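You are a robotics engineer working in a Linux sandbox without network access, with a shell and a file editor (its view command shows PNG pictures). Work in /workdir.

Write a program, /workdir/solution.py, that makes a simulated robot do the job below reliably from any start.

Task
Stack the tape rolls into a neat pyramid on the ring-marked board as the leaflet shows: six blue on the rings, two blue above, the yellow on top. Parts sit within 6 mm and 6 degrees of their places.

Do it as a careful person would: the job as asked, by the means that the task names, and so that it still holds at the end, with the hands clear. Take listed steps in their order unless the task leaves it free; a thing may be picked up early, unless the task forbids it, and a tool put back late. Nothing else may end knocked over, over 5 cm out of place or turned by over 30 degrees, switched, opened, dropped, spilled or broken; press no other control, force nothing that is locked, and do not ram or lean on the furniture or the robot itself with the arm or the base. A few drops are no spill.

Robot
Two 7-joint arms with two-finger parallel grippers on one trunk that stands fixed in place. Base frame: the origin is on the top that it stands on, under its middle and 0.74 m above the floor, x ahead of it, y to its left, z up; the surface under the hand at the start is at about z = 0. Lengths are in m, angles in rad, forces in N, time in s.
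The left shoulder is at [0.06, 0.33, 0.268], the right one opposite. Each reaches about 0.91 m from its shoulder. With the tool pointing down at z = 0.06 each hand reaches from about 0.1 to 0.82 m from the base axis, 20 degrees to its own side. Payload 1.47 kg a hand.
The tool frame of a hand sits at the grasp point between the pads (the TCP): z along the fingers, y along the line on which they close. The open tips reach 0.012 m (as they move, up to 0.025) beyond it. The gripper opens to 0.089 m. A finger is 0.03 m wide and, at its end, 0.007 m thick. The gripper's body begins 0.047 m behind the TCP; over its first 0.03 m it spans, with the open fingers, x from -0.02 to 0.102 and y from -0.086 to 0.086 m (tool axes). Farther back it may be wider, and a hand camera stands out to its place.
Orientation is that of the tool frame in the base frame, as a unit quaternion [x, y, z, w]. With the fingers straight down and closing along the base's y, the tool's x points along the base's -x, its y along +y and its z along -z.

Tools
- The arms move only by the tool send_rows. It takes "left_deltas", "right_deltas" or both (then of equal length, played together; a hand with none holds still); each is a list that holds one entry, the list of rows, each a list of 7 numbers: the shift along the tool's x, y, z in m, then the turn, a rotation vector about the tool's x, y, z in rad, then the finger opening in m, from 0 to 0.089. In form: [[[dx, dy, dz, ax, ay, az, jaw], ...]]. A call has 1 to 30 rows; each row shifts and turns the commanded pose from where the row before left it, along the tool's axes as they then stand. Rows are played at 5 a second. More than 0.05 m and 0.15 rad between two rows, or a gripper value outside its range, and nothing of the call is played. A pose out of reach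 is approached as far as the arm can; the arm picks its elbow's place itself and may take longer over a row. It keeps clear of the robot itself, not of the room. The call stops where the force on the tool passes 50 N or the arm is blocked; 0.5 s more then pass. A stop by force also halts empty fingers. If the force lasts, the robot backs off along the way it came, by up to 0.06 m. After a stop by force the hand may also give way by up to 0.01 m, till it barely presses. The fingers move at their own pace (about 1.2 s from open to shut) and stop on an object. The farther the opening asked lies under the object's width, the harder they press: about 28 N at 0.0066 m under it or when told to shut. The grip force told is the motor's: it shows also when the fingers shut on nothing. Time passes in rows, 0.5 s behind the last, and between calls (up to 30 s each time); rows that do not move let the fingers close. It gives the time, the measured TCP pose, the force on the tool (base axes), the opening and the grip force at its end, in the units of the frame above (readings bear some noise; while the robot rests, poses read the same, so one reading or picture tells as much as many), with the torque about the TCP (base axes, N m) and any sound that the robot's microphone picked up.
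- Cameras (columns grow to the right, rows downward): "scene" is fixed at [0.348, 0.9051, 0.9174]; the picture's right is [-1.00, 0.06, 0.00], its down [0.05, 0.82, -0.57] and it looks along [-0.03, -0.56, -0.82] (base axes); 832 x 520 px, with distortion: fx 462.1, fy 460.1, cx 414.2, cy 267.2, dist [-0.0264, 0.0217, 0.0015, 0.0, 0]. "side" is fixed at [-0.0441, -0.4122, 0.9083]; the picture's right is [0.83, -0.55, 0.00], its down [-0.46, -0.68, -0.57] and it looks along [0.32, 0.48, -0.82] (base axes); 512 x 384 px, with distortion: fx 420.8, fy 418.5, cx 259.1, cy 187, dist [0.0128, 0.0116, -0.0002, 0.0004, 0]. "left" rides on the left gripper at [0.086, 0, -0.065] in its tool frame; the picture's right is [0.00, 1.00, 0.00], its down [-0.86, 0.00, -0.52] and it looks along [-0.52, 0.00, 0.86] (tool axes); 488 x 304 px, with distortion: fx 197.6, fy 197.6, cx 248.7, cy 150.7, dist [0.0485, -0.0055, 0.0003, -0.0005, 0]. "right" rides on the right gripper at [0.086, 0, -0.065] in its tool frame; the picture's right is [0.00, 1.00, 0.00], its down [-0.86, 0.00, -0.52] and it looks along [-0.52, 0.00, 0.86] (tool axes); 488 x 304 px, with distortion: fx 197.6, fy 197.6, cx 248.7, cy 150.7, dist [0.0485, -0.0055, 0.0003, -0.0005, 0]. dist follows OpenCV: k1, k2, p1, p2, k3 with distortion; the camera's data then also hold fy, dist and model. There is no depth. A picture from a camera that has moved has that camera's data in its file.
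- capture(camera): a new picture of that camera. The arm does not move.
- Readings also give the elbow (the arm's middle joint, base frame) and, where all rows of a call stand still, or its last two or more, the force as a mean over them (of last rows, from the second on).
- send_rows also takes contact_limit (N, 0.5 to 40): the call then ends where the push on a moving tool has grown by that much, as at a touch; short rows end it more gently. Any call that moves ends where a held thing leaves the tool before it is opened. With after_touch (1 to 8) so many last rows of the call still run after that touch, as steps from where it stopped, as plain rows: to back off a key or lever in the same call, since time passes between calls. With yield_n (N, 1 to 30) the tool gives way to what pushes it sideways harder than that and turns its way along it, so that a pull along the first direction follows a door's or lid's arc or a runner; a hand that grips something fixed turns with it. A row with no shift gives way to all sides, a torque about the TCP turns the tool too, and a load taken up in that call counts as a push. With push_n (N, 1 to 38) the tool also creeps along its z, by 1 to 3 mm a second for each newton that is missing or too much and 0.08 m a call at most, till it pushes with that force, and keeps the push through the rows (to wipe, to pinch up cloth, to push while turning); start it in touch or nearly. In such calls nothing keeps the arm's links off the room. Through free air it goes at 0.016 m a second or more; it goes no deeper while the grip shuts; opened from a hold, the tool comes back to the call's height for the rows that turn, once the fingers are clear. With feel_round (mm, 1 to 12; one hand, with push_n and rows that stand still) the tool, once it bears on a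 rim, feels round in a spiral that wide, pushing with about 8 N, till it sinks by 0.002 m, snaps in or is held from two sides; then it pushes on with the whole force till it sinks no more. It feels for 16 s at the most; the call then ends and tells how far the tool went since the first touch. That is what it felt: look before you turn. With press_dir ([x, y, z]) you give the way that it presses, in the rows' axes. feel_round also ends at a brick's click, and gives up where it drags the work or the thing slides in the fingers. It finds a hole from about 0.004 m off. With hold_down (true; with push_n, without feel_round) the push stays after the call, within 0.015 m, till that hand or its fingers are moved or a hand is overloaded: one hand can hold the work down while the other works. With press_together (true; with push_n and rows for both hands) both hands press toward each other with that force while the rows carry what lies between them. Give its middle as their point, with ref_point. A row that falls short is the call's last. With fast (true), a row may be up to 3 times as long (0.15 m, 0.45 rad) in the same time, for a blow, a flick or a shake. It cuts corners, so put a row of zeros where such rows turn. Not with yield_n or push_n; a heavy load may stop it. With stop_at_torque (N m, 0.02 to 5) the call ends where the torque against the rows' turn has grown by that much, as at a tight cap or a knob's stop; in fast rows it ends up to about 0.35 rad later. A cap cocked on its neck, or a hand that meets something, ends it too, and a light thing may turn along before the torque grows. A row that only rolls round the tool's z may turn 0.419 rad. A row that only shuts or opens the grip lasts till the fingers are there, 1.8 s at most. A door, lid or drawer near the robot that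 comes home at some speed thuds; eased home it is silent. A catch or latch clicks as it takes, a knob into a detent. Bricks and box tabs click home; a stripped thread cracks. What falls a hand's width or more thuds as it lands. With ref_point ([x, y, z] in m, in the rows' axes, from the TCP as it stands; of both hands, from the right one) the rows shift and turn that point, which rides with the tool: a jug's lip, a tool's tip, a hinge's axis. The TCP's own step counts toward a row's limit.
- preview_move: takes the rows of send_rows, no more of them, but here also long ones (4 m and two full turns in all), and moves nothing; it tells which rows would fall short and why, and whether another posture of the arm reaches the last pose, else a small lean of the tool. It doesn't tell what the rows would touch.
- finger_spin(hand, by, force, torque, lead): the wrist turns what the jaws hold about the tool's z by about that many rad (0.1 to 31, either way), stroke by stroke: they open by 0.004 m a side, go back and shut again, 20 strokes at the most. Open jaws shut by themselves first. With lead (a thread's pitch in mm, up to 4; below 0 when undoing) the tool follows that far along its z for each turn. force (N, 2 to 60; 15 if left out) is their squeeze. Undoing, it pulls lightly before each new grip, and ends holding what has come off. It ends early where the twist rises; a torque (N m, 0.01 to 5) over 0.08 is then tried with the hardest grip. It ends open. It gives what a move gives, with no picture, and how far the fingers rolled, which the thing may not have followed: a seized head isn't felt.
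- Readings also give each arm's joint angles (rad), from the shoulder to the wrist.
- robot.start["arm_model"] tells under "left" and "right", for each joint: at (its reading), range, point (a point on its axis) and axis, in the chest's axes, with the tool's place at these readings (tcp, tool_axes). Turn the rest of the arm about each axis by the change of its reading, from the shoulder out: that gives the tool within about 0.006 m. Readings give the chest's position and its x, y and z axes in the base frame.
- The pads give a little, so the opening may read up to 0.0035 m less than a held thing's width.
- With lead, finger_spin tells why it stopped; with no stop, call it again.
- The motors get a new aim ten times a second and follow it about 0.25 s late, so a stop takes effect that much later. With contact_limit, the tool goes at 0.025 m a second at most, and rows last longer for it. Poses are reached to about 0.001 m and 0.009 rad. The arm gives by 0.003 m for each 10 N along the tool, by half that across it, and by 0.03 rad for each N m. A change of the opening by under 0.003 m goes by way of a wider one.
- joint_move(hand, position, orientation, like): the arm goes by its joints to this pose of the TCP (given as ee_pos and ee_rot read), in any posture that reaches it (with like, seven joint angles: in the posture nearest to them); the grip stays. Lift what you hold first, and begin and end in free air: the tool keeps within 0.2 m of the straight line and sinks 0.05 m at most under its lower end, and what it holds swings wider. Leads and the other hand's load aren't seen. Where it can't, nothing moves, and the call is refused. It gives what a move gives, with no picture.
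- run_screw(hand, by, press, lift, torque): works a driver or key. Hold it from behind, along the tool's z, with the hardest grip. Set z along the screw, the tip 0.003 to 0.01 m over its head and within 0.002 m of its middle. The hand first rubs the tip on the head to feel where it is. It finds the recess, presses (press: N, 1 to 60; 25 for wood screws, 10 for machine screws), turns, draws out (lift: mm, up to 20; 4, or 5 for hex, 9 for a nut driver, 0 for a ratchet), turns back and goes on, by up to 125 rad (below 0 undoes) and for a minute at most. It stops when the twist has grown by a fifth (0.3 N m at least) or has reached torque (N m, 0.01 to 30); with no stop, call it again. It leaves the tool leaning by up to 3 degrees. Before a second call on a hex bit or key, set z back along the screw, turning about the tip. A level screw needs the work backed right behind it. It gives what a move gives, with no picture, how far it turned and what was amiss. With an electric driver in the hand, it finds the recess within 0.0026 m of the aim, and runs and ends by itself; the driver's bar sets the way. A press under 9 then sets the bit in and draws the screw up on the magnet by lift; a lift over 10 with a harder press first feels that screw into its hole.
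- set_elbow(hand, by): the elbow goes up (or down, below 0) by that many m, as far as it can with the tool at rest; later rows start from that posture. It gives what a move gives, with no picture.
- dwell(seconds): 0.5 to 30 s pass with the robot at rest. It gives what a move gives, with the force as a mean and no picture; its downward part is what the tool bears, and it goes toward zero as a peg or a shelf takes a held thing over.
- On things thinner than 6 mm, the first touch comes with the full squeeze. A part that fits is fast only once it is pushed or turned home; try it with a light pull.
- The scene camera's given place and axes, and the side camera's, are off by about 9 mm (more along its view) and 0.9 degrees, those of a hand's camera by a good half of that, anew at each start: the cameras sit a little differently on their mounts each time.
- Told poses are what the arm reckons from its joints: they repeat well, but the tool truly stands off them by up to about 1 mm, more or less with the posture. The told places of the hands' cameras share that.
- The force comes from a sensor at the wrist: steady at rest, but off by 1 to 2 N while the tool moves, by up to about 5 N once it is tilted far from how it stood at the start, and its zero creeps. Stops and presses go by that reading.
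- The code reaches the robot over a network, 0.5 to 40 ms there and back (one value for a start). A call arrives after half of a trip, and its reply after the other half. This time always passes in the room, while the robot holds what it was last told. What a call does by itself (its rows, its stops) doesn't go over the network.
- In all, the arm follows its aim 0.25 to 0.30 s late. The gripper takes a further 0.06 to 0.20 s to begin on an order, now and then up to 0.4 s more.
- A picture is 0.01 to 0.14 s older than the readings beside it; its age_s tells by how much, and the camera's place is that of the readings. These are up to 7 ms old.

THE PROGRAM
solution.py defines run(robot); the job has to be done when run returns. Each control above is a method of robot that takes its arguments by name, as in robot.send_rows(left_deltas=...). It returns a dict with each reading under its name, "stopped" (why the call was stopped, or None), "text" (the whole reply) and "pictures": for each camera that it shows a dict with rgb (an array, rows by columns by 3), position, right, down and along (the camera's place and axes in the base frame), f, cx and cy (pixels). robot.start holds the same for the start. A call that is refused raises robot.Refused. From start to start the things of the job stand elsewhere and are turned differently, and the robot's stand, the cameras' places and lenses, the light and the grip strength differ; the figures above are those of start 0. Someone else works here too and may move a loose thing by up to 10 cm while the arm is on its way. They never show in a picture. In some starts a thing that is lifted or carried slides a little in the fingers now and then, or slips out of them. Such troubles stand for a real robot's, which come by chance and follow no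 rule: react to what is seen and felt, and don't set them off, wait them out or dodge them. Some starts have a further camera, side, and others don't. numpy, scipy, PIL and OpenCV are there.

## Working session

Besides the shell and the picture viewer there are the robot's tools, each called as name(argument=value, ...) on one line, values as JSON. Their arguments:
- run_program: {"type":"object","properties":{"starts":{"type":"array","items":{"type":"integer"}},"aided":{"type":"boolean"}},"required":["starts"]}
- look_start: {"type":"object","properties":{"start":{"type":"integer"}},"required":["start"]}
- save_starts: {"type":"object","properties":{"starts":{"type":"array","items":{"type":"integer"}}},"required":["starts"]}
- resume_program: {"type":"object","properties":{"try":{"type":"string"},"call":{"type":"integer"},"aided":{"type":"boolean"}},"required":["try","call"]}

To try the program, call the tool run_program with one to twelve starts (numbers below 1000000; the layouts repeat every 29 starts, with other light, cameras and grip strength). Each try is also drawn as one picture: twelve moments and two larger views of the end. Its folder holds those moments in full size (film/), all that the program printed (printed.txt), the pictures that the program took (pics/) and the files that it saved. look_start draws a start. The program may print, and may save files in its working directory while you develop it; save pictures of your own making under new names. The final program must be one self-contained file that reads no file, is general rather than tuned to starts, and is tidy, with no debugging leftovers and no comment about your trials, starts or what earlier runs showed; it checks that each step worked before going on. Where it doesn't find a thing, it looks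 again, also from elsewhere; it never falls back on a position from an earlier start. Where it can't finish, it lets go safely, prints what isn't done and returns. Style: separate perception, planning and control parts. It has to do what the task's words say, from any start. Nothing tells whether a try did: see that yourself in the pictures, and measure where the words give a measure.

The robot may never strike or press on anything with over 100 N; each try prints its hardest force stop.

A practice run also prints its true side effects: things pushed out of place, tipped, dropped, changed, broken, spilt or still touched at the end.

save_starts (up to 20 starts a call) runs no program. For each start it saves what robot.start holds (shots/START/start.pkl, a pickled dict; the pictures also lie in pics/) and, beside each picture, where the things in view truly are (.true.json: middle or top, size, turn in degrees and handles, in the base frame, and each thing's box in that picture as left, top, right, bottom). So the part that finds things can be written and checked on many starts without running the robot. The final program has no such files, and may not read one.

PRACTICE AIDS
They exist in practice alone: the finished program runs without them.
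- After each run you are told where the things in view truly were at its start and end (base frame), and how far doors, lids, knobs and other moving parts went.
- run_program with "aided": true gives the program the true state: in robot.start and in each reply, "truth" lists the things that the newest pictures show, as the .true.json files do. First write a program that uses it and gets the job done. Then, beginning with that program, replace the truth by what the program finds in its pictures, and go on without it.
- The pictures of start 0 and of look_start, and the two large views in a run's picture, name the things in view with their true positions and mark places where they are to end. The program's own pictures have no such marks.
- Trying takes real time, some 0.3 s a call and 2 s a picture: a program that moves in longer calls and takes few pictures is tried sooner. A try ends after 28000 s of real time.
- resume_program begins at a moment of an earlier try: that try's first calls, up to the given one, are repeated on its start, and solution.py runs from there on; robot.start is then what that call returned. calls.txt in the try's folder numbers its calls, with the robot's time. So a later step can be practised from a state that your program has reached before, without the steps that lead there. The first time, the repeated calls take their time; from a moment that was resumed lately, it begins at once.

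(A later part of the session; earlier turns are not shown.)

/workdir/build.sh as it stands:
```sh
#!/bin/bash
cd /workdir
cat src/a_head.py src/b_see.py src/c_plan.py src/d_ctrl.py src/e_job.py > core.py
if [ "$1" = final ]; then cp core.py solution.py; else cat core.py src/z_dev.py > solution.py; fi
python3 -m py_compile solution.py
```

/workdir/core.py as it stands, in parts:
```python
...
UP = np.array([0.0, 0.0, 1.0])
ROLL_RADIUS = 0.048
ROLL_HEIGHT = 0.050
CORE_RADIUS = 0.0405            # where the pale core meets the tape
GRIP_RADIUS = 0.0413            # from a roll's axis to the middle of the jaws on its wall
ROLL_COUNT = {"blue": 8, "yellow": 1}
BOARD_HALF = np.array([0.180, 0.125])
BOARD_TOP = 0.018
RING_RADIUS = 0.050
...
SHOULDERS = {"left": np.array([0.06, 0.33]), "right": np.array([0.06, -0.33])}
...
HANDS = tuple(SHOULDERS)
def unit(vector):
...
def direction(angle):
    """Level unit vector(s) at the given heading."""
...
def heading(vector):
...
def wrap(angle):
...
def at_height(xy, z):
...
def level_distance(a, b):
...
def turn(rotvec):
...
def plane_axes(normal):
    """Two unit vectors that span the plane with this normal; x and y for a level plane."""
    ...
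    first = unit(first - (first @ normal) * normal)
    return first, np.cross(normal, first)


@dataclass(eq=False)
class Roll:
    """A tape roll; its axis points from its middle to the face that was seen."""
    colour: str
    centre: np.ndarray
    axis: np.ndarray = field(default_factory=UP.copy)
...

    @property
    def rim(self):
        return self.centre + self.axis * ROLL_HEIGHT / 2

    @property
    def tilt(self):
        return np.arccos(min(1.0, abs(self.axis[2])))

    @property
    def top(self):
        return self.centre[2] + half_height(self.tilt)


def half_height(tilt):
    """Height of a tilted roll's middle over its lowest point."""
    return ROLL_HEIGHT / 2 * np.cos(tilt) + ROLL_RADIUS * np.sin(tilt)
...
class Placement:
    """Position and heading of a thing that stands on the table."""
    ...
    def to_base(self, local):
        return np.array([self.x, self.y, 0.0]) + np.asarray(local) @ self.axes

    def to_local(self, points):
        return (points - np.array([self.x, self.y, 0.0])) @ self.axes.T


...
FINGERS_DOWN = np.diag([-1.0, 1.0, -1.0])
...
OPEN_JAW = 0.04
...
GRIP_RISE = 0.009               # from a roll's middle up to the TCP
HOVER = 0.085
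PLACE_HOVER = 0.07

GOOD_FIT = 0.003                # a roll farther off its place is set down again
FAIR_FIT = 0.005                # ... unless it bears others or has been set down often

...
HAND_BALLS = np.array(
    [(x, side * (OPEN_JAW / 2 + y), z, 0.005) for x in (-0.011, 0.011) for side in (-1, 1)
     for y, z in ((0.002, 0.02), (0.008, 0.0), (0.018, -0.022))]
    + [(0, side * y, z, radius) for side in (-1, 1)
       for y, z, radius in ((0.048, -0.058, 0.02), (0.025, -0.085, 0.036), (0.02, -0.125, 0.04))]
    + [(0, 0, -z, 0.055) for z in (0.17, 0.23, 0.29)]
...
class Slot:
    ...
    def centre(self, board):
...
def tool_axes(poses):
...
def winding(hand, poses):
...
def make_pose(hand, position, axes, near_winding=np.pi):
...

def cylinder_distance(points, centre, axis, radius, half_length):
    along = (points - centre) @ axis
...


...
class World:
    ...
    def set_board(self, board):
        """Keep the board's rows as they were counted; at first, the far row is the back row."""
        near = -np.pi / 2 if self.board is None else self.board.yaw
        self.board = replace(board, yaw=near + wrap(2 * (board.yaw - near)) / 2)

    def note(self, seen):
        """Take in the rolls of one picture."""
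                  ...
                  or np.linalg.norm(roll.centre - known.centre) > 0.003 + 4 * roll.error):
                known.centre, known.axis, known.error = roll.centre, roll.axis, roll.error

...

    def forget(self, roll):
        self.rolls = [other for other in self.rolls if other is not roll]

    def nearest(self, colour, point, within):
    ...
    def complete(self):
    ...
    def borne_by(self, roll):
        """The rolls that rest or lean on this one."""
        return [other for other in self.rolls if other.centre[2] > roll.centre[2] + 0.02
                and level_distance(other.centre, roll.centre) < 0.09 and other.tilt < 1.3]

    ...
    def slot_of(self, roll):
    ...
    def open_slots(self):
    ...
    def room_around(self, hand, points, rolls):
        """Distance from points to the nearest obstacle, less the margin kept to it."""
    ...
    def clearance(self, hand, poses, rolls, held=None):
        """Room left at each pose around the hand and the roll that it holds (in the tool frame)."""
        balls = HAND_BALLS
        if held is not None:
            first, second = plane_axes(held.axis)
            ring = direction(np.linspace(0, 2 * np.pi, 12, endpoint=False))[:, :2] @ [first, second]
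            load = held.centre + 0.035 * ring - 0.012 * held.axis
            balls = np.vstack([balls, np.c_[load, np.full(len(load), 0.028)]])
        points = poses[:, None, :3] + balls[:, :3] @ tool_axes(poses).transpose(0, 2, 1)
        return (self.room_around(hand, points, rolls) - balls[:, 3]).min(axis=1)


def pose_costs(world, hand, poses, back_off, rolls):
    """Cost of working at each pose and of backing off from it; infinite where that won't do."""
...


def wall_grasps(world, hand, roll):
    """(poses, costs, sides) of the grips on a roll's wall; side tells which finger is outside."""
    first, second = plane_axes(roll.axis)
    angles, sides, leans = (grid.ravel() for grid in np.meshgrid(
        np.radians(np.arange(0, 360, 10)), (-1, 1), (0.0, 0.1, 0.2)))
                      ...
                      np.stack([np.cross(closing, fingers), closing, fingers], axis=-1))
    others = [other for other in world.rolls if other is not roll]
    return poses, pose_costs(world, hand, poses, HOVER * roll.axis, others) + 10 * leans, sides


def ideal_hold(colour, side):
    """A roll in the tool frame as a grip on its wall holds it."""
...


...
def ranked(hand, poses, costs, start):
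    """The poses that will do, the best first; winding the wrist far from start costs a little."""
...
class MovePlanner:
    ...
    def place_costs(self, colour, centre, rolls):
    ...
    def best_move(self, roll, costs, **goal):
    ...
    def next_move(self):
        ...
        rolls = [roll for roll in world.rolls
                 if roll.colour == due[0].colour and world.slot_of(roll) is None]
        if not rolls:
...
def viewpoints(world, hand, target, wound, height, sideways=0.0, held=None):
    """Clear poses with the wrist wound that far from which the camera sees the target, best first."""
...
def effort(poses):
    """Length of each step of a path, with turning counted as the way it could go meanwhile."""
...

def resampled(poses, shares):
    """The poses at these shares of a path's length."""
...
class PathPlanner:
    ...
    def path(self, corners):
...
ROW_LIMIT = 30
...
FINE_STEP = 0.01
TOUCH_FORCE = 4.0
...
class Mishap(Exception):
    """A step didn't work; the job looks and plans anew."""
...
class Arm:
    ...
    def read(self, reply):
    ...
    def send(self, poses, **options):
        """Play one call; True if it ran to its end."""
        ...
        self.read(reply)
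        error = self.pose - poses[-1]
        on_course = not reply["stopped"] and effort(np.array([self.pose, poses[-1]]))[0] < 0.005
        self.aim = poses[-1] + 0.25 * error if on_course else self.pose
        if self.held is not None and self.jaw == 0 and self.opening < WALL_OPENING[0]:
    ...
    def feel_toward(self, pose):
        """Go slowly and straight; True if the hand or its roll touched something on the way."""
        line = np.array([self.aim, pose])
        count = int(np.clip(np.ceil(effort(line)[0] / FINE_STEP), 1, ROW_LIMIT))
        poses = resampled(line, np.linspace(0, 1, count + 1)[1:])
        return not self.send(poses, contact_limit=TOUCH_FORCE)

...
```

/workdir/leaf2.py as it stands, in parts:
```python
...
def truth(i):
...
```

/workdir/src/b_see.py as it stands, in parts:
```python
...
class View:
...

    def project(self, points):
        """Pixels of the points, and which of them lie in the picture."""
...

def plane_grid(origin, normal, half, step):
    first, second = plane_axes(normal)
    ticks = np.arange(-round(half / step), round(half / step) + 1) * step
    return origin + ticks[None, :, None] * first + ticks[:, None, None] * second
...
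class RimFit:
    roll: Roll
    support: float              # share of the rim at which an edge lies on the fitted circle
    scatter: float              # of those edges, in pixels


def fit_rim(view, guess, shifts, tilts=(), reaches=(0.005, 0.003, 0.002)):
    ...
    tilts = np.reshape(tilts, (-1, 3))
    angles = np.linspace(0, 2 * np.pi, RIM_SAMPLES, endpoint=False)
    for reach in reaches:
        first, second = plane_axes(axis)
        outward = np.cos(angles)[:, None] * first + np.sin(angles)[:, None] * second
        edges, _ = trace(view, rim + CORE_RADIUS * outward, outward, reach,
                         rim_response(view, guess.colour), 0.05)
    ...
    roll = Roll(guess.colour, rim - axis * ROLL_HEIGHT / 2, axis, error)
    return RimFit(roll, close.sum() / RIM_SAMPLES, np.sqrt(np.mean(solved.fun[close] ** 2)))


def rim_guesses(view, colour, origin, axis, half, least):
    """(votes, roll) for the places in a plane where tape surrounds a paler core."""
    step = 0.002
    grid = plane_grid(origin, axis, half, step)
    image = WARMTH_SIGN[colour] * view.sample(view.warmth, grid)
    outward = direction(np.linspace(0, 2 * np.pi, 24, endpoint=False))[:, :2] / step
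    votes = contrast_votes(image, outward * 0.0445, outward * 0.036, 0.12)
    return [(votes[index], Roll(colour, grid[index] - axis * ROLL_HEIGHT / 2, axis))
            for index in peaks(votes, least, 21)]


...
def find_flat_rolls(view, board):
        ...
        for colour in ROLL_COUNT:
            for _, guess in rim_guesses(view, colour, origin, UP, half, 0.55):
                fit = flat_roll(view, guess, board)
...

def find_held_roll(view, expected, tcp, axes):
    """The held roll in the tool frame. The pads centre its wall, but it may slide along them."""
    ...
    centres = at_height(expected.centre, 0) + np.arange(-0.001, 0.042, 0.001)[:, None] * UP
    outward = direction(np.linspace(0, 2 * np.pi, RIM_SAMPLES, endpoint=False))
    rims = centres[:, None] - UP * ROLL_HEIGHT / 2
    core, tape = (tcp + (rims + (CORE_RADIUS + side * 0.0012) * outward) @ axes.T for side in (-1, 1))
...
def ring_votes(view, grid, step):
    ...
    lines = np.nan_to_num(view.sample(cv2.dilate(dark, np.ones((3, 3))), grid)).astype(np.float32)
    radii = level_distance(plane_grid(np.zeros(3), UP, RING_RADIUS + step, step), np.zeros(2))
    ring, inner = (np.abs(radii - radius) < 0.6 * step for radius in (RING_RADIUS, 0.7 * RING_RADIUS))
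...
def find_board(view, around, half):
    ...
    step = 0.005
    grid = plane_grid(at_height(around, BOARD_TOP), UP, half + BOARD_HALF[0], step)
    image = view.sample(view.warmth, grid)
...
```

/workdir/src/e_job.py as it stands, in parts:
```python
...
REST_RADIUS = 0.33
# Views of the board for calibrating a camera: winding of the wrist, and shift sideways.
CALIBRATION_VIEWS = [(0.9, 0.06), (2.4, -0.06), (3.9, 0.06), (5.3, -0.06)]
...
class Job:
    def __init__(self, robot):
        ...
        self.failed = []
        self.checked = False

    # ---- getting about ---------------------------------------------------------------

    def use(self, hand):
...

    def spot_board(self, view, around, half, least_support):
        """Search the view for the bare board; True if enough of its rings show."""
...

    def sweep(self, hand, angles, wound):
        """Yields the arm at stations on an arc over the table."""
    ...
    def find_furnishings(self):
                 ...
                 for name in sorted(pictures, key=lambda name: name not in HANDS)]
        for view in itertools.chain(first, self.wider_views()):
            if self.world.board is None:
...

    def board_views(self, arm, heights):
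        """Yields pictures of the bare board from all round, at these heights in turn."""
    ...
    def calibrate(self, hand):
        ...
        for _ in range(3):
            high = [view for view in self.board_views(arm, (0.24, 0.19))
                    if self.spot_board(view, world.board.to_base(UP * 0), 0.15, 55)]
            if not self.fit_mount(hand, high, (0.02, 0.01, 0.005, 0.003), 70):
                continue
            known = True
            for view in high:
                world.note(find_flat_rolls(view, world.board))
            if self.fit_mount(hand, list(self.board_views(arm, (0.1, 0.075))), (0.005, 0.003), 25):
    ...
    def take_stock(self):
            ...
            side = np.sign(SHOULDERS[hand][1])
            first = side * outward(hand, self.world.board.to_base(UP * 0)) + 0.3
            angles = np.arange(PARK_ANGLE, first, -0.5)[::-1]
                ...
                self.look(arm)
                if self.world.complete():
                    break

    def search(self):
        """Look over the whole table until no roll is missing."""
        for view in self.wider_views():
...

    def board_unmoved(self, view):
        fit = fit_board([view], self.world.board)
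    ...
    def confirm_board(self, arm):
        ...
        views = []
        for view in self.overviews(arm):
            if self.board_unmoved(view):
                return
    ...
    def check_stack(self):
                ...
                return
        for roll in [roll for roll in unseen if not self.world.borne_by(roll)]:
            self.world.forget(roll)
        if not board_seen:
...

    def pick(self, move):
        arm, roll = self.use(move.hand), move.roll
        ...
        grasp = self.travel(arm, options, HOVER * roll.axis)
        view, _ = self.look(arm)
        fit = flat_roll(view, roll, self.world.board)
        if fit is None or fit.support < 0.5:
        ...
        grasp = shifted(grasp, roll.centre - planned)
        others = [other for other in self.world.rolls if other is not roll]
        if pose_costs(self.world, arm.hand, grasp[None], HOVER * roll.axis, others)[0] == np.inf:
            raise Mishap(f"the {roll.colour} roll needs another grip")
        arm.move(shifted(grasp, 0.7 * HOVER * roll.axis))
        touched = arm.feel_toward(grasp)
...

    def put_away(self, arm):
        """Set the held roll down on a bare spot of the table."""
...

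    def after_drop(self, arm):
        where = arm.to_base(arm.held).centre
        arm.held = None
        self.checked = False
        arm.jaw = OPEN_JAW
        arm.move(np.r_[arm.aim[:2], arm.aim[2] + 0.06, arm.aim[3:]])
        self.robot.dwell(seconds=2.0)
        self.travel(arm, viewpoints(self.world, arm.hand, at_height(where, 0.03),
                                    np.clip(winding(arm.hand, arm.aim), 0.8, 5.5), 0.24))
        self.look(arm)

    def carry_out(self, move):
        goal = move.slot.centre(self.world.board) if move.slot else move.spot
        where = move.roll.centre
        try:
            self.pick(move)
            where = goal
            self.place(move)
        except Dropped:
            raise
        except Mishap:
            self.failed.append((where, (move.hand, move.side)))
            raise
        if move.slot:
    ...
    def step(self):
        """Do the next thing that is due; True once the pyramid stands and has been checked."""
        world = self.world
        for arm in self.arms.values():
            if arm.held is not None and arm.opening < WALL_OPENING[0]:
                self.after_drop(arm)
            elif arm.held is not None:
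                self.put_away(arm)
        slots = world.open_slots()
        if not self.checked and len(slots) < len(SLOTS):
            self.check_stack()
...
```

```bash
cd /workdir && python3 - <<'EOF'
# ---------------- head
s=open('src/a_head.py').read()
s=s.replace('''    return first, np.cross(normal, first)

''','''    return first, np.cross(normal, first)


def spokes(axis, count):
    """That many unit vectors, evenly spread around the axis."""
    return direction(np.linspace(0, 2 * np.pi, count, endpoint=False))[:, :2] @ plane_axes(axis)

''',1)
s=s.replace('''    @property
    def top(self):
        return self.centre[2] + half_height(self.tilt)


def half_height(tilt):
    """Height of a tilted roll's middle over its lowest point."""
    return ROLL_HEIGHT / 2 * np.cos(tilt) + ROLL_RADIUS * np.sin(tilt)
''','''    @property
    def on_edge(self):
        return self.tilt > np.radians(65)

    @property
    def bottom(self):
        return self.centre[2] - ROLL_HEIGHT / 2 * np.cos(self.tilt) - ROLL_RADIUS * np.sin(self.tilt)

    @property
    def top(self):
        return 2 * self.centre[2] - self.bottom

    def take_over(self, seen):
        self.centre, self.axis, self.error = seen.centre, seen.axis, seen.error
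''')
open('src/a_head.py','w').write(s)

# ---------------- perception
s=open('src/b_see.py').read()
s=s.replace('''    def project(self, points):''','''    def pixel_rays(self, pixels):
        """Directions through the pixels, in the camera's axes."""
        bent = (pixels.reshape(-1, 1, 2) - self.middle) / self.focal
        return unit(at_height(cv2.undistortPoints(bent, np.eye(3), self.distortion)[:, 0], 1.0))

    def project(self, points):''')
s=s.replace('''    support: float              # share of the rim at which an edge lies on the fitted circle
    scatter: float              # of those edges, in pixels
''','''    support: float              # share of the rim at which an edge lies on the fitted circle
''')
s=s.replace('''    angles = np.linspace(0, 2 * np.pi, RIM_SAMPLES, endpoint=False)
    for reach in reaches:
        first, second = plane_axes(axis)
        outward = np.cos(angles)[:, None] * first + np.sin(angles)[:, None] * second
''','''    for reach in reaches:
        outward = spokes(axis, RIM_SAMPLES)
''')
s=s.replace("    return RimFit(roll, close.sum() / RIM_SAMPLES, np.sqrt(np.mean(solved.fun[close] ** 2)))","    return RimFit(roll, close.sum() / RIM_SAMPLES)")
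s=s.replace('''def rim_guesses(view, colour, origin, axis, half, least):
    """(votes, roll) for the places in a plane where tape surrounds a paler core."""
    step = 0.002
    grid = plane_grid(origin, axis, half, step)
    image = WARMTH_SIGN[colour] * view.sample(view.warmth, grid)
    outward = direction(np.linspace(0, 2 * np.pi, 24, endpoint=False))[:, :2] / step
    votes = contrast_votes(image, outward * 0.0445, outward * 0.036, 0.12)
    return [(votes[index], Roll(colour, grid[index] - axis * ROLL_HEIGHT / 2, axis))
            for index in peaks(votes, least, 21)]
''','''def flat_guesses(view, colour, origin, half):
    """Flat rolls at the places of a level square where tape surrounds a paler core."""
    step = 0.002
    grid = level_grid(origin, half, step)
    image = WARMTH_SIGN[colour] * view.sample(view.warmth, grid)
    outward = spokes(UP, 24)[:, :2] / step
    votes = contrast_votes(image, outward * 0.0445, outward * 0.036, 0.12)
    return [Roll(colour, grid[index] - UP * ROLL_HEIGHT / 2) for index in peaks(votes, 0.55, 21)]
''')
s=s.replace("for _, guess in rim_guesses(view, colour, origin, UP, half, 0.55):","for guess in flat_guesses(view, colour, origin, half):")
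s=s.replace('''def plane_grid(origin, normal, half, step):
    first, second = plane_axes(normal)
''','''def level_grid(origin, half, step):
    first, second = plane_axes(UP)
''')
s=s.replace("plane_grid(np.zeros(3), UP, RING_RADIUS + step, step)","level_grid(np.zeros(3), RING_RADIUS + step, step)")
s=s.replace("plane_grid(at_height(around, BOARD_TOP), UP, half + BOARD_HALF[0], step)","level_grid(at_height(around, BOARD_TOP), half + BOARD_HALF[0], step)")
s=s.replace('''    outward = direction(np.linspace(0, 2 * np.pi, RIM_SAMPLES, endpoint=False))
    rims =''','''    outward = spokes(UP, RIM_SAMPLES)
    rims =''')
s=s.replace('''def find_held_roll(''','''def core_outlines(view, colour):
    """Yields the pixels around each pale patch that tape of this colour encloses."""
    for strictness in (1.0, 1.7, 2.5):
        tape = WARMTH_SIGN[colour] * view.warmth > strictness * LEAST_TINT[colour]
        contours, links = cv2.findContours(tape.astype(np.uint8), cv2.RETR_CCOMP, cv2.CHAIN_APPROX_NONE)
        for index, contour in enumerate(contours):
            if links[0, index, 3] >= 0 and len(contour) > 60:
                yield contour


def rolls_behind(view, colour, outline):
    """The two rolls, leaning opposite ways, whose cores would show with this outline."""
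    x, y, z = view.pixel_rays(outline).T
    terms = np.c_[x * x, y * y, z * z, 2 * x * y, 2 * x * z, 2 * y * z]
    cone = np.linalg.svd(terms, full_matrices=False)[2][-1][[[0, 3, 4], [3, 1, 5], [4, 5, 2]]]
    (low, middle, high), vectors = np.linalg.eigh(-np.sign(np.linalg.det(cone)) * cone)
    if not low < 0 < middle:
        return []
    sight, _, sideways = (view.axes @ vectors).T
    sight = sight * np.sign(vectors[2, 0]) * np.sqrt((middle - low) / (high - low))
    sideways = sideways * np.sqrt((high - middle) / (high - low))
    rolls = []
    for lean in (sideways, -sideways):
        rim = view.position + CORE_RADIUS * (high * sight + low * lean) / np.sqrt(-low * high)
        rolls.append(Roll(colour, rim + (sight + lean) * ROLL_HEIGHT / 2, -(sight + lean)))
    return rolls


def wall_tint(view, roll):
    """How strongly the tape's colour shows where the roll's outer wall should face the camera."""
    outward = spokes(roll.axis, 36)
    facing = outward[np.argsort(outward @ (roll.centre - view.position))[:12]]
    points = roll.centre + ROLL_RADIUS * facing - np.array([0.0, 0.018])[:, None, None] * roll.axis
    return WARMTH_SIGN[roll.colour] * np.nan_to_num(view.sample(view.warmth, points)).mean()


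def find_tilted_rolls(view):
    """The rolls near the camera that lean on something or stand on their edge."""
    fits = []
    for colour in ROLL_COUNT:
        for outline in core_outlines(view, colour):
            guess = max(rolls_behind(view, colour, outline), default=None,
                        key=lambda roll: wall_tint(view, roll))
            if guess is None or np.linalg.norm(guess.rim - view.position) > 0.42:
                continue
            fit = fit_rim(view, guess, ANY_WAY, plane_axes(guess.axis))
            if (fit and fit.support > 0.7 and fit.roll.tilt > np.radians(6)
                    and -0.015 < fit.roll.bottom < BOARD_LEVELS[1] + 0.01):
                fits.append(fit)
    return [replace(fit.roll, error=4 * fit.roll.error) for fit in distinct(fits)]


def find_any_rolls(view, board):
    flat = find_flat_rolls(view, board)
    return flat + [roll for roll in find_tilted_rolls(view)
                   if all(np.linalg.norm(roll.rim - other.rim) > 0.04 for other in flat)]


def find_roll_again(view, roll, board):
    """The roll as this near view shows it; None if it isn't there."""
    fit = flat_roll(view, Roll(roll.colour, roll.rim - UP * ROLL_HEIGHT / 2), board)
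    if fit and fit.support > (0.5 if roll.tilt == 0 else 0.8):
        return fit.roll
    return next((seen for seen in find_tilted_rolls(view) if seen.colour == roll.colour
                 and np.linalg.norm(seen.rim - roll.rim) < 0.04), None)


def find_held_roll(''')
open('src/b_see.py','w').write(s)

# ---------------- planning
s=open('src/c_plan.py').read()
s=s.replace("known.centre, known.axis, known.error = roll.centre, roll.axis, roll.error","known.take_over(roll)")
s=s.replace('''        """Keep the board's rows as they were counted; at first, the far row is the back row."""
        near = -np.pi / 2 if self.board is None else self.board.yaw
''','''        """The far row is the back row; once it has been begun, the rows keep their names."""
        near = self.board.yaw if any(self.tries.values()) else -np.pi / 2
''')
s=s.replace('''    def forget(self, roll):
        self.rolls = [other for other in self.rolls if other is not roll]
''','''    def besides(self, roll):
        return [other for other in self.rolls if other is not roll]

    def forget(self, roll):
        self.rolls = self.besides(roll)
''')
s=s.replace("< 0.09 and other.tilt < 1.3]","< 0.09 and not other.on_edge]")
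a=s.index("        balls = HAND_BALLS\n"); b=s.index("def pose_costs(")
s=s[:a]+'''        balls = HAND_BALLS
        if held is not None:
            load = held.centre + 0.035 * spokes(held.axis, 12) - 0.012 * held.axis
            balls = np.vstack([balls, np.c_[load, np.full(len(load), 0.028)]])
        return (self.room_around(hand, ball_centres(poses, balls), rolls) - balls[:, 3]).min(axis=1)


'''+s[b:]
s=s.replace('''def cylinder_distance(''','''def ball_centres(poses, balls):
    return poses[:, None, :3] + balls[:, :3] @ tool_axes(poses).transpose(0, 2, 1)


def cylinder_distance(''')
a=s.index("    first, second = plane_axes(roll.axis)\n    angles, sides"); b=s.index("def ideal_hold(")
s=s[:a]+'''    places, sides, leans = (grid.ravel() for grid in np.meshgrid(range(36), (-1, 1), (0.0, 0.1, 0.2)))
    radial = spokes(roll.axis, 36)[places]
    cos, sin = np.cos(leans)[:, None], np.sin(leans)[:, None]
    fingers = -cos * roll.axis - sin * radial
    closing = sides[:, None] * (cos * radial - sin * roll.axis)
    poses = make_pose(hand, roll.centre + GRIP_RADIUS * radial + GRIP_RISE * roll.axis,
                      np.stack([np.cross(closing, fingers), closing, fingers], axis=-1))
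    costs = pose_costs(world, hand, poses, HOVER * roll.axis, world.besides(roll)) + 10 * leans
    lowest = (ball_centres(poses, HAND_BALLS)[..., 2] - HAND_BALLS[:, 3]).min(axis=1)
    return poses, np.where(lowest > roll.bottom + 0.003 + 0.02 * roll.tilt, costs, np.inf), sides


def topple_starts(world, hand, roll):
    """(poses, costs) from which the fingers can push over a roll that stands on its edge."""
    pushes = direction(heading(roll.axis) + np.pi * np.array([0, 0, 1, 1]))
    yaws = heading(roll.axis) + np.pi * np.array([0, 1, 0, 1])
    starts = make_pose(hand, roll.centre + 0.042 * UP - TOPPLE_RUN_UP * pushes,
                       turn(yaws[:, None] * UP) @ FINGERS_DOWN)
    ends = starts + np.c_[TOPPLE_STROKE * pushes, np.zeros((4, 3))]
    others = world.besides(roll)
    landing = at_height(roll.centre, roll.bottom) + ROLL_HEIGHT / 2 * UP + 0.075 * pushes
    room = world.room_around(hand, landing, others) - ROLL_RADIUS
    return starts, (np.exp(-room / 0.02)
                    + sum(pose_costs(world, hand, poses, HOVER * UP, others) for poses in (starts, ends)))


'''+s[b:]
s=s.replace("PLACE_HOVER = 0.07\n","PLACE_HOVER = 0.07\nTOPPLE_RUN_UP = 0.065           # from the TCP to the middle of a roll that is to be pushed over\nTOPPLE_STROKE = 0.08\n")
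s=s.replace('''    others = [other for other in world.rolls if other is not roll]
    known =''','''    others = world.besides(roll)
    known =''')
s=s.replace('''        others = [other for other in self.world.rolls if other is not roll]
        return self.best_move(roll, picking + self.place_costs(roll.colour, spot, others), spot=spot)''','''        placing = self.place_costs(roll.colour, spot, self.world.besides(roll))
        return self.best_move(roll, picking + placing, spot=spot)''')
s=s.replace('''        world = self.world
        slots = world.open_slots()
        due =''','''        world = self.world
        leaning = [roll for roll in world.rolls if roll.tilt > 0 and not roll.on_edge]
        move = next(filter(None, map(self.set_aside, leaning)), None)
        if move is not None:
            return move
        slots = world.open_slots()
        due =''')
s=s.replace('''                 if roll.colour == due[0].colour and world.slot_of(roll) is None]''','''                 if roll.colour == due[0].colour and world.slot_of(roll) is None and not roll.on_edge]''')
open('src/c_plan.py','w').write(s)

# ---------------- job
s=open('src/e_job.py').read()
s=s.replace('''        self.checked = False

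    # ---- getting about''','''        self.checked = False
        self.lost_at = None     # where a roll went missing

    # ---- getting about''')
a=s.index("    def spot_board("); b=s.index("    def sweep(")
s=s[:a]+'''    def spot_board(self, view, around, half, to_beat):
        """Take over the bare board if its rings show better than that; returns the best so far."""
        fit = find_board(view, around, half)
        if fit is None or fit.ring_support <= to_beat:
            return to_beat
        self.world.set_board(fit.board)
        return fit.ring_support

    def spot_leaflet(self, view, around, half, to_beat):
        """Take over the leaflet if it shows better than that; returns the best likeness so far."""
        likeness, leaflet = find_leaflet(view, around, half)
        if likeness > to_beat:
            self.world.leaflet = leaflet
        return max(likeness, to_beat)

'''+s[b:]
a=s.index("        for view in itertools.chain(first, self.wider_views()):"); b=s.index("    def board_views(")
s=s[:a]+'''        support, likeness = FAINT_BOARD, FAINT_LEAFLET
        for view in itertools.chain(first, self.wider_views()):
            if support < CLEAR_BOARD:
                support = self.spot_board(view, (0.35, 0.0), 0.5, support)
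            if likeness < CLEAR_LEAFLET:
                likeness = self.spot_leaflet(view, (0.55, 0.0), 0.45, likeness)
            if support >= CLEAR_BOARD and likeness >= CLEAR_LEAFLET:
                return
        if self.world.board is None:
            raise GiveUp("the board was not found")

    def refine_leaflet(self, views):
        """Measure the leaflet with a calibrated camera."""
        likeness = CLEAR_LEAFLET
        for view in views if self.world.leaflet is not None else []:
            likeness = self.spot_leaflet(view, self.world.leaflet.middle, 0.12, likeness)

'''+s[b:]
s=s.replace('''            high = [view for view in self.board_views(arm, (0.24, 0.19))
                    if self.spot_board(view, world.board.to_base(UP * 0), 0.15, 55)]
''','''            high, support = [], FAINT_BOARD
            for view in self.board_views(arm, (0.24, 0.19)):
                support = self.spot_board(view, world.board.middle, 0.15, support)
                high.append(view)
''')
s=s.replace('''            known = True
            for view in high:''','''            known = True
            self.refine_leaflet(high + [View(self.robot.start["pictures"][hand], self.cameras[hand])])
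            for view in high:''')
s=s.replace("self.world.board.to_base(UP * 0)","self.world.board.middle")
s=s.replace('''# Views of the board''','''FAINT_BOARD, CLEAR_BOARD = 55, 150          # points found on the rings
FAINT_LEAFLET, CLEAR_LEAFLET = 0.55, 0.63   # likeness to its pattern
# Views of the board''')
a=s.index("    def search(self):"); b=s.index("    def board_unmoved(")
s=s[:a]+'''    def views_of(self, arm, point, sideways=0.0):
        """Yields pictures of a point of the table from over the rolls, each from another side."""
        top = max([ROLL_HEIGHT] + [roll.top for roll in self.world.rolls
                                   if level_distance(roll.centre, point) < 0.16])
        wounds = sorted((1.2, 2.5, 3.8, 5.1), key=lambda wound: abs(wound - winding(arm.hand, arm.aim)))
        for wound in wounds:
            if self.try_travel(arm, viewpoints(self.world, arm.hand, at_height(point, top), wound,
                                               top + 0.14, sideways, arm.held)):
                yield self.look(arm)[0]

    def arm_near(self, point):
        """An arm that reaches well over the point; the active one if it does."""
        return self.use(min(HANDS, key=lambda hand: max(level_distance(point, SHOULDERS[hand]), 0.55)
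                            + 0.01 * (hand != self.active)))

    def lose(self, roll):
        self.world.forget(roll)
        self.lost_at = roll.centre

    def search(self):
        """Look for missing rolls: from all sides where one was lost, then over the whole table."""
        point, self.lost_at = self.lost_at, None
        if self.world.complete():
            return
        views = self.wider_views()
        if point is not None:
            arm = self.arm_near(point)
            views = itertools.chain(itertools.islice(self.views_of(arm, point), 1),
                                    self.views_of(arm, point, 0.14), views)
        for view in views:
            self.world.note(find_any_rolls(view, self.world.board))
            if self.world.complete():
                return

'''+s[b:]
s=s.replace('''        for view in self.overviews(arm):
            if self.board_unmoved(view):''','''        for view in self.views_of(arm, self.world.board.middle):
            if self.board_unmoved(view):''')
s=s.replace('''        middle = self.world.board.middle
        near = [hand for hand in HANDS if level_distance(middle, SHOULDERS[hand]) < 0.58]
        arm = self.use(self.active if self.active in near or not near else near[0])
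''','''        arm = self.arm_near(self.world.board.middle)
''')
s=s.replace("for view in self.overviews(arm):","for view in self.views_of(arm, self.world.board.middle):")
s=s.replace('''if not self.world.borne_by(roll)]:
            self.world.forget(roll)''','''if not self.world.borne_by(roll)]:
            self.lose(roll)''')
a=s.index("    def pick(self, move):"); b=s.index("        arm.move(shifted(grasp, 0.7 * HOVER")
s=s[:a]+'''    def measure(self, arm, roll):
        """Measure a roll under the hand anew."""
        seen = find_roll_again(self.look(arm)[0], roll, self.world.board)
        if seen is None:
            self.lose(roll)
            raise Mishap(f"the {roll.colour} roll isn't where it should be")
        roll.take_over(seen)

    def approach(self, arm, roll, side):
        """Bring the hand over the roll and measure it from there; returns the pose to grip it at."""
        def grasps():
            poses, costs, sides = wall_grasps(self.world, arm.hand, roll)
            return ranked(arm.hand, poses, np.where(sides == side, costs, np.inf), arm.aim)

        for _ in range(3):
            planned = self.travel(arm, grasps(), HOVER * roll.axis)
            self.measure(arm, roll)
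            grasp = min(grasps(), key=lambda pose: gap(pose, planned), default=None)
            if grasp is not None and gap(grasp, planned) < 0.035:
                return grasp
        raise Mishap(f"the {roll.colour} roll needs another grip")

    def pick(self, move):
        arm, roll = self.use(move.hand), move.roll
        grasp = self.approach(arm, roll, move.side)
'''+s[b:]
a=s.index("        view, _ = self.look(arm)\n        fit = flat_roll(view, roll, self.world.board)"); b=s.index("    def put_away(")
s=s[:a]+"        self.measure(arm, roll)\n\n"+s[b:]
a=s.index("    def after_drop("); b=s.index("    def carry_out(")
s=s[:a]+'''    def after_drop(self, arm):
        self.lost_at = arm.to_base(arm.held).centre
        self.checked = False
        arm.held = None
        arm.jaw = OPEN_JAW
        arm.move(shifted(arm.aim, max(0.03, 0.16 - arm.aim[2]) * UP))
        self.robot.dwell(seconds=2.0)

    def topple(self, roll):
        """Push over a roll that stands on its edge, so that it lies flat."""
        options = {hand: topple_starts(self.world, hand, roll) for hand in HANDS}
        arm = self.use(min(HANDS, key=lambda hand: options[hand][1].min()))
        self.checked = False
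        try:
            start = self.travel(arm, ranked(arm.hand, *options[arm.hand], arm.aim), HOVER * UP)
            if not arm.feel_toward(start):
                push = unit(at_height(roll.centre - start[:3], 0))
                arm.feel_toward(shifted(start, TOPPLE_STROKE * push))
            arm.move(shifted(arm.aim, HOVER * UP))
        finally:
            self.lose(roll)

'''+s[b:]
s=s.replace('''        slots = world.open_slots()
        if not self.checked''','''        if self.lost_at is not None:
            self.search()
        for roll in world.rolls:
            if roll.on_edge:
                self.topple(roll)
                return False
        slots = world.open_slots()
        if not self.checked''')
s=s.replace('''                if self.world.complete():
                    break

''','''                if self.world.complete():
                    break
        self.search()

''')
open('src/e_job.py','w').write(s)

s=open('src/a_head.py').read()
s=s.replace('''    @property
    def axes(self):''','''    @property
    def middle(self):
        return np.array([self.x, self.y, 0.0])

    @property
    def axes(self):''')
s=s.replace("return np.array([self.x, self.y, 0.0]) + np.asarray(local)","return self.middle + np.asarray(local)").replace("(points - np.array([self.x, self.y, 0.0]))","(points - self.middle)")
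open('src/a_head.py','w').write(s)
s=open('src/c_plan.py').read()
s=s.replace('''def resampled(''','''def gap(pose, other):
    return effort(np.array([pose, other]))[0]


def resampled(''')
open('src/c_plan.py','w').write(s)
s=open('src/d_ctrl.py').read()
s=s.replace('''        error = self.pose - poses[-1]
        on_course = not reply["stopped"] and effort(np.array([self.pose, poses[-1]]))[0] < 0.005
        self.aim = poses[-1] + 0.25 * error if on_course else self.pose''','''        on_course = not reply["stopped"] and gap(self.pose, poses[-1]) < 0.005
        self.aim = 0.75 * poses[-1] + 0.25 * self.pose if on_course else self.pose''')
s=s.replace('''        line = np.array([self.aim, pose])
        count = int(np.clip(np.ceil(effort(line)[0] / FINE_STEP), 1, ROW_LIMIT))
        poses = resampled(line, np.linspace(0, 1, count + 1)[1:])
        return not self.send(poses, contact_limit=TOUCH_FORCE)''','''        count = int(np.clip(np.ceil(gap(self.aim, pose) / FINE_STEP), 1, ROW_LIMIT))
        return not self.send(np.linspace(self.aim, pose, count + 1)[1:], contact_limit=TOUCH_FORCE)''')
open('src/d_ctrl.py','w').write(s)
EOF
./build.sh && python3 -m pyflakes core.py; cat > ev10.py <<'EOF'
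# tilted finder on logged pictures: flat rolls must come out flat; leaflet refinement error
from ev import *
import os,time
np.set_printoptions(precision=3)
n=0;bad=[];errs=[];LE=[]
for run in sys.argv[1:]:
    run=os.path.basename(run); D,cams=load(run); L=D['calls']; board=Placement(**D['board'])
    from leaf2 import truth
    tl=[t for t in truth(int(run.split('start')[1])%29) if t['name']=='leaflet'][0]
    for k,(c,cam,p,t) in enumerate(L):
        v=View(p,cams[cam]); T=true_rolls(t)
        if k<4:
            l,P=find_leaflet(v,np.array(tl['centre'])-[0.07,0.03,0],0.12)
            if P: LE.append((l,level_distance(P.to_base([0.0965,0,0]),tl['centre']),abs(wrap(P.yaw-np.radians(tl['yaw']+90)))))
        if k%2 or not len(T): continue
        for colour in ROLL_COUNT:
            for o in core_outlines(v,colour):
                g=max(rolls_behind(v,colour,o),default=None,key=lambda r:wall_tint(v,r))
                if g is None or np.linalg.norm(g.rim-v.position)>0.42: continue
                f=fit_rim(v,g,ANY_WAY,plane_axes(g.axis))
                if f and f.support>0.7: errs.append((np.linalg.norm(T+[0,0,.025]-f.roll.rim,axis=1).min(),np.degrees(f.roll.tilt),np.linalg.norm(g.rim-v.position)))
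        for r in find_any_rolls(v,board):
            n+=1
            if r.tilt>0: bad.append((run,k,r.colour,r.centre,round(np.degrees(r.tilt))))
E=np.array(errs); print(len(E),'5-dof rim err',np.percentile(E[:,0],[50,90,99]),'tilt',np.percentile(E[:,1],[50,75,90,99]))
print(n,'rolls;',len(bad),'false tilted'); print(*bad[:8],sep='\n')
LE=np.array(LE); A=LE[LE[:,0]>0.63]; print('leaflet',len(LE),len(A),A.max(0) if len(A) else '')
EOF
time python3 ev10.py runs/011_start{1000,109,210,311,3002,40003}
```

```text
136 5-dof rim err [0.003 0.006 0.091] tilt [ 0.809 20.471 49.615 86.176]
351 rolls; 1 false tilted
('011_start109', 14, 'yellow', array([0.426, 0.132, 0.05 ]), 56)
leaflet 22 6 [0.7   0.008 0.035]
python3.13: No module named pyflakes

real	1m21.647s
user	1m21.428s
sys	0m1.363s
```

```bash
cd /workdir && cat > ev11.py <<'EOF'
from ev import *
import os
np.set_printoptions(precision=2)
rows=[]
for run in sys.argv[1:]:
    run=os.path.basename(run); D,cams=load(run); L=D['calls']
    for k,(c,cam,p,t) in enumerate(L):
        v=View(p,cams[cam]); T=true_rolls(t)
        if not len(T): continue
        for colour in ROLL_COUNT:
            for o in core_outlines(v,colour):
                G=rolls_behind(v,colour,o)
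                if not G or np.linalg.norm(G[0].rim-v.position)>0.42: continue
                if np.linalg.norm(T+[0,0,.025]-G[0].rim,axis=1).min()>0.04: continue
                G.sort(key=lambda r:r.tilt)
                ang=np.degrees(np.arccos(unit(v.position-G[0].rim)[2]))
                rows.append((colour=='yellow',ang,np.degrees(G[0].tilt),np.degrees(G[1].tilt),wall_tint(v,G[0]),wall_tint(v,G[1]),G[0].centre[2],np.linalg.norm(G[0].rim-v.position)))
R=np.array(rows,float)
for y in (0,1):
  for a in range(0,60,8):
    B=R[(R[:,0]==y)&(R[:,1]>=a)&(R[:,1]<a+8)]
    if len(B): print('yellow' if y else 'blue',a,len(B),'wrong',(B[:,5]>B[:,4]).sum(),'tilt of best',np.percentile(B[:,2],[50,90]),'tints',np.median(B[:,4]).round(2),np.median(B[:,5]).round(2))
print(R[(R[:,5]>R[:,4])&(R[:,1]>22)][:12])
EOF
python3 ev11.py runs/011_start{1000,109,210,311,3002,40003}
```

```text
blue 0 13 wrong 2 tilt of best [2.34 3.53] tints 0.09 0.05
blue 8 29 wrong 24 tilt of best [ 1.57 30.11] tints 0.02 0.08
blue 16 34 wrong 10 tilt of best [24.16 36.22] tints -0.02 -0.04
blue 24 75 wrong 27 tilt of best [ 1.62 34.47] tints 0.1 0.0
blue 32 64 wrong 21 tilt of best [15.89 45.04] tints 0.08 0.0
blue 40 22 wrong 2 tilt of best [0.98 1.77] tints 0.2 0.01
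blue 48 39 wrong 4 tilt of best [0.77 1.29] tints 0.27 0.01
blue 56 26 wrong 0 tilt of best [1.01 2.16] tints 0.33 0.0
yellow 24 10 wrong 0 tilt of best [0.71 1.19] tints 0.27 -0.0
yellow 32 2 wrong 1 tilt of best [21.23 38.08] tints 0.06 0.16
yellow 56 1 wrong 0 tilt of best [0.63 0.63] tints 0.31 -0.01
[[ 0.   26.14  0.92 49.88 -0.03  0.06  0.05  0.23]
 [ 0.   26.18  1.18 49.75 -0.03  0.04  0.05  0.23]
 [ 0.   35.55  0.   68.88 -0.04  0.    0.05  0.21]
 [ 0.   36.53 49.12 55.34 -0.07  0.24  0.02  0.25]
 [ 0.   36.61 43.33 53.87 -0.09  0.24  0.02  0.25]
 [ 0.   32.16  0.21 62.7  -0.06  0.    0.05  0.23]
 [ 0.   29.32 19.04 61.94 -0.1   0.25  0.04  0.2 ]
 [ 0.   36.27 55.86 62.72 -0.08  0.24  0.03  0.25]
 [ 0.   26.14 34.7  69.3  -0.01 -0.01  0.06  0.24]
 [ 0.   34.62 39.59 80.03 -0.01  0.    0.05  0.19]
 [ 0.   24.36 33.58 66.14 -0.04 -0.02  0.06  0.25]
 [ 0.   55.39  0.24 71.01 -0.01  0.05  0.05  0.23]]
```

```bash
cd /workdir && python3 - <<'EOF'
s=open('src/b_see.py').read()
a=s.index("def wall_tint("); b=s.index("def find_tilted_rolls(")
s=s[:a]+'''def tape_cover(view, roll):
    """Pixels of the tape's colour within the roll's silhouette, less the other pixels there."""
    edge = roll.centre + ROLL_RADIUS * spokes(roll.axis, 36)
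    pixels, _ = view.project(np.vstack([edge + side * roll.axis * ROLL_HEIGHT / 2 for side in (-1, 1)]))
    silhouette = cv2.fillConvexPoly(np.zeros(view.grey.shape, np.uint8),
                                    cv2.convexHull(np.rint(pixels).astype(np.int32)), 1)
    tint = WARMTH_SIGN[roll.colour] * view.warmth[silhouette > 0]
    return np.clip(tint / (1.5 * LEAST_TINT[roll.colour]) - 1, -1, 1).sum()


'''+s[b:]
s=s.replace("wall_tint(view, roll)","tape_cover(view, roll)")
open('src/b_see.py','w').write(s)
s=open('ev11.py').read().replace('wall_tint','tape_cover')
s=s.replace("                G.sort(","                f=fit_rim(v,G[0],ANY_WAY,plane_axes(G[0].axis))\n                if not f or f.support<0.7: continue\n                G.sort(")
open('ev11.py','w').write(s)
EOF
./build.sh; python3 ev11.py runs/011_start{1000,109,210,311,3002,40003} runs/009_start2{1,5,6}
```

```text
blue 0 16 wrong 14 tilt of best [2.47 3.68] tints -2313.23 -2294.6
blue 8 29 wrong 18 tilt of best [ 0.98 30.11] tints -3449.57 -3477.43
blue 16 48 wrong 11 tilt of best [22.16 31.51] tints -3702.42 -4132.36
blue 24 111 wrong 24 tilt of best [ 1.18 31.64] tints -3248.5 -3304.38
blue 32 70 wrong 0 tilt of best [ 1.09 37.74] tints -1828.7 -3429.65
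blue 40 31 wrong 0 tilt of best [0.91 1.78] tints -1202.22 -4009.4
blue 48 56 wrong 1 tilt of best [0.79 1.36] tints -657.27 -5695.19
blue 56 30 wrong 0 tilt of best [1.01 1.86] tints 13.14 -6138.66
yellow 24 13 wrong 0 tilt of best [0.61 0.9 ] tints -2331.35 -3194.22
yellow 32 2 wrong 0 tilt of best [0.58 0.92] tints -1122.25 -1723.81
yellow 56 1 wrong 0 tilt of best [0.63 0.63] tints -2156.32 -10593.61
[[    0.      26.14     0.92    49.88 -3533.7  -3197.86     0.05     0.23]
 [    0.      26.18     1.18    49.75 -3654.11 -3301.74     0.05     0.23]
 [    0.      52.46     0.77    77.64 -3377.62 -3314.94     0.04     0.21]
 [    0.      28.6      0.75    54.92 -3479.56 -3262.86     0.05     0.23]
 [    0.      28.65     1.15    54.69 -3571.55 -3304.38     0.05     0.23]
 [    0.      25.25     0.55    48.52 -3594.32 -3033.38     0.05     0.22]
 [    0.      25.25     0.54    48.54 -3657.32 -3081.76     0.05     0.22]
 [    0.      25.28     0.84    48.25 -3726.32 -3174.65     0.05     0.22]
 [    0.      25.12     0.      48.4  -3112.29 -2573.33     0.05     0.23]
 [    0.      25.13     0.27    48.25 -3181.66 -2650.29     0.05     0.23]
 [    0.      25.14     0.88    47.85 -3222.98 -2705.19     0.05     0.22]
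 [    0.      25.37     0.32    48.3  -5115.91 -5042.75     0.05     0.18]]
```

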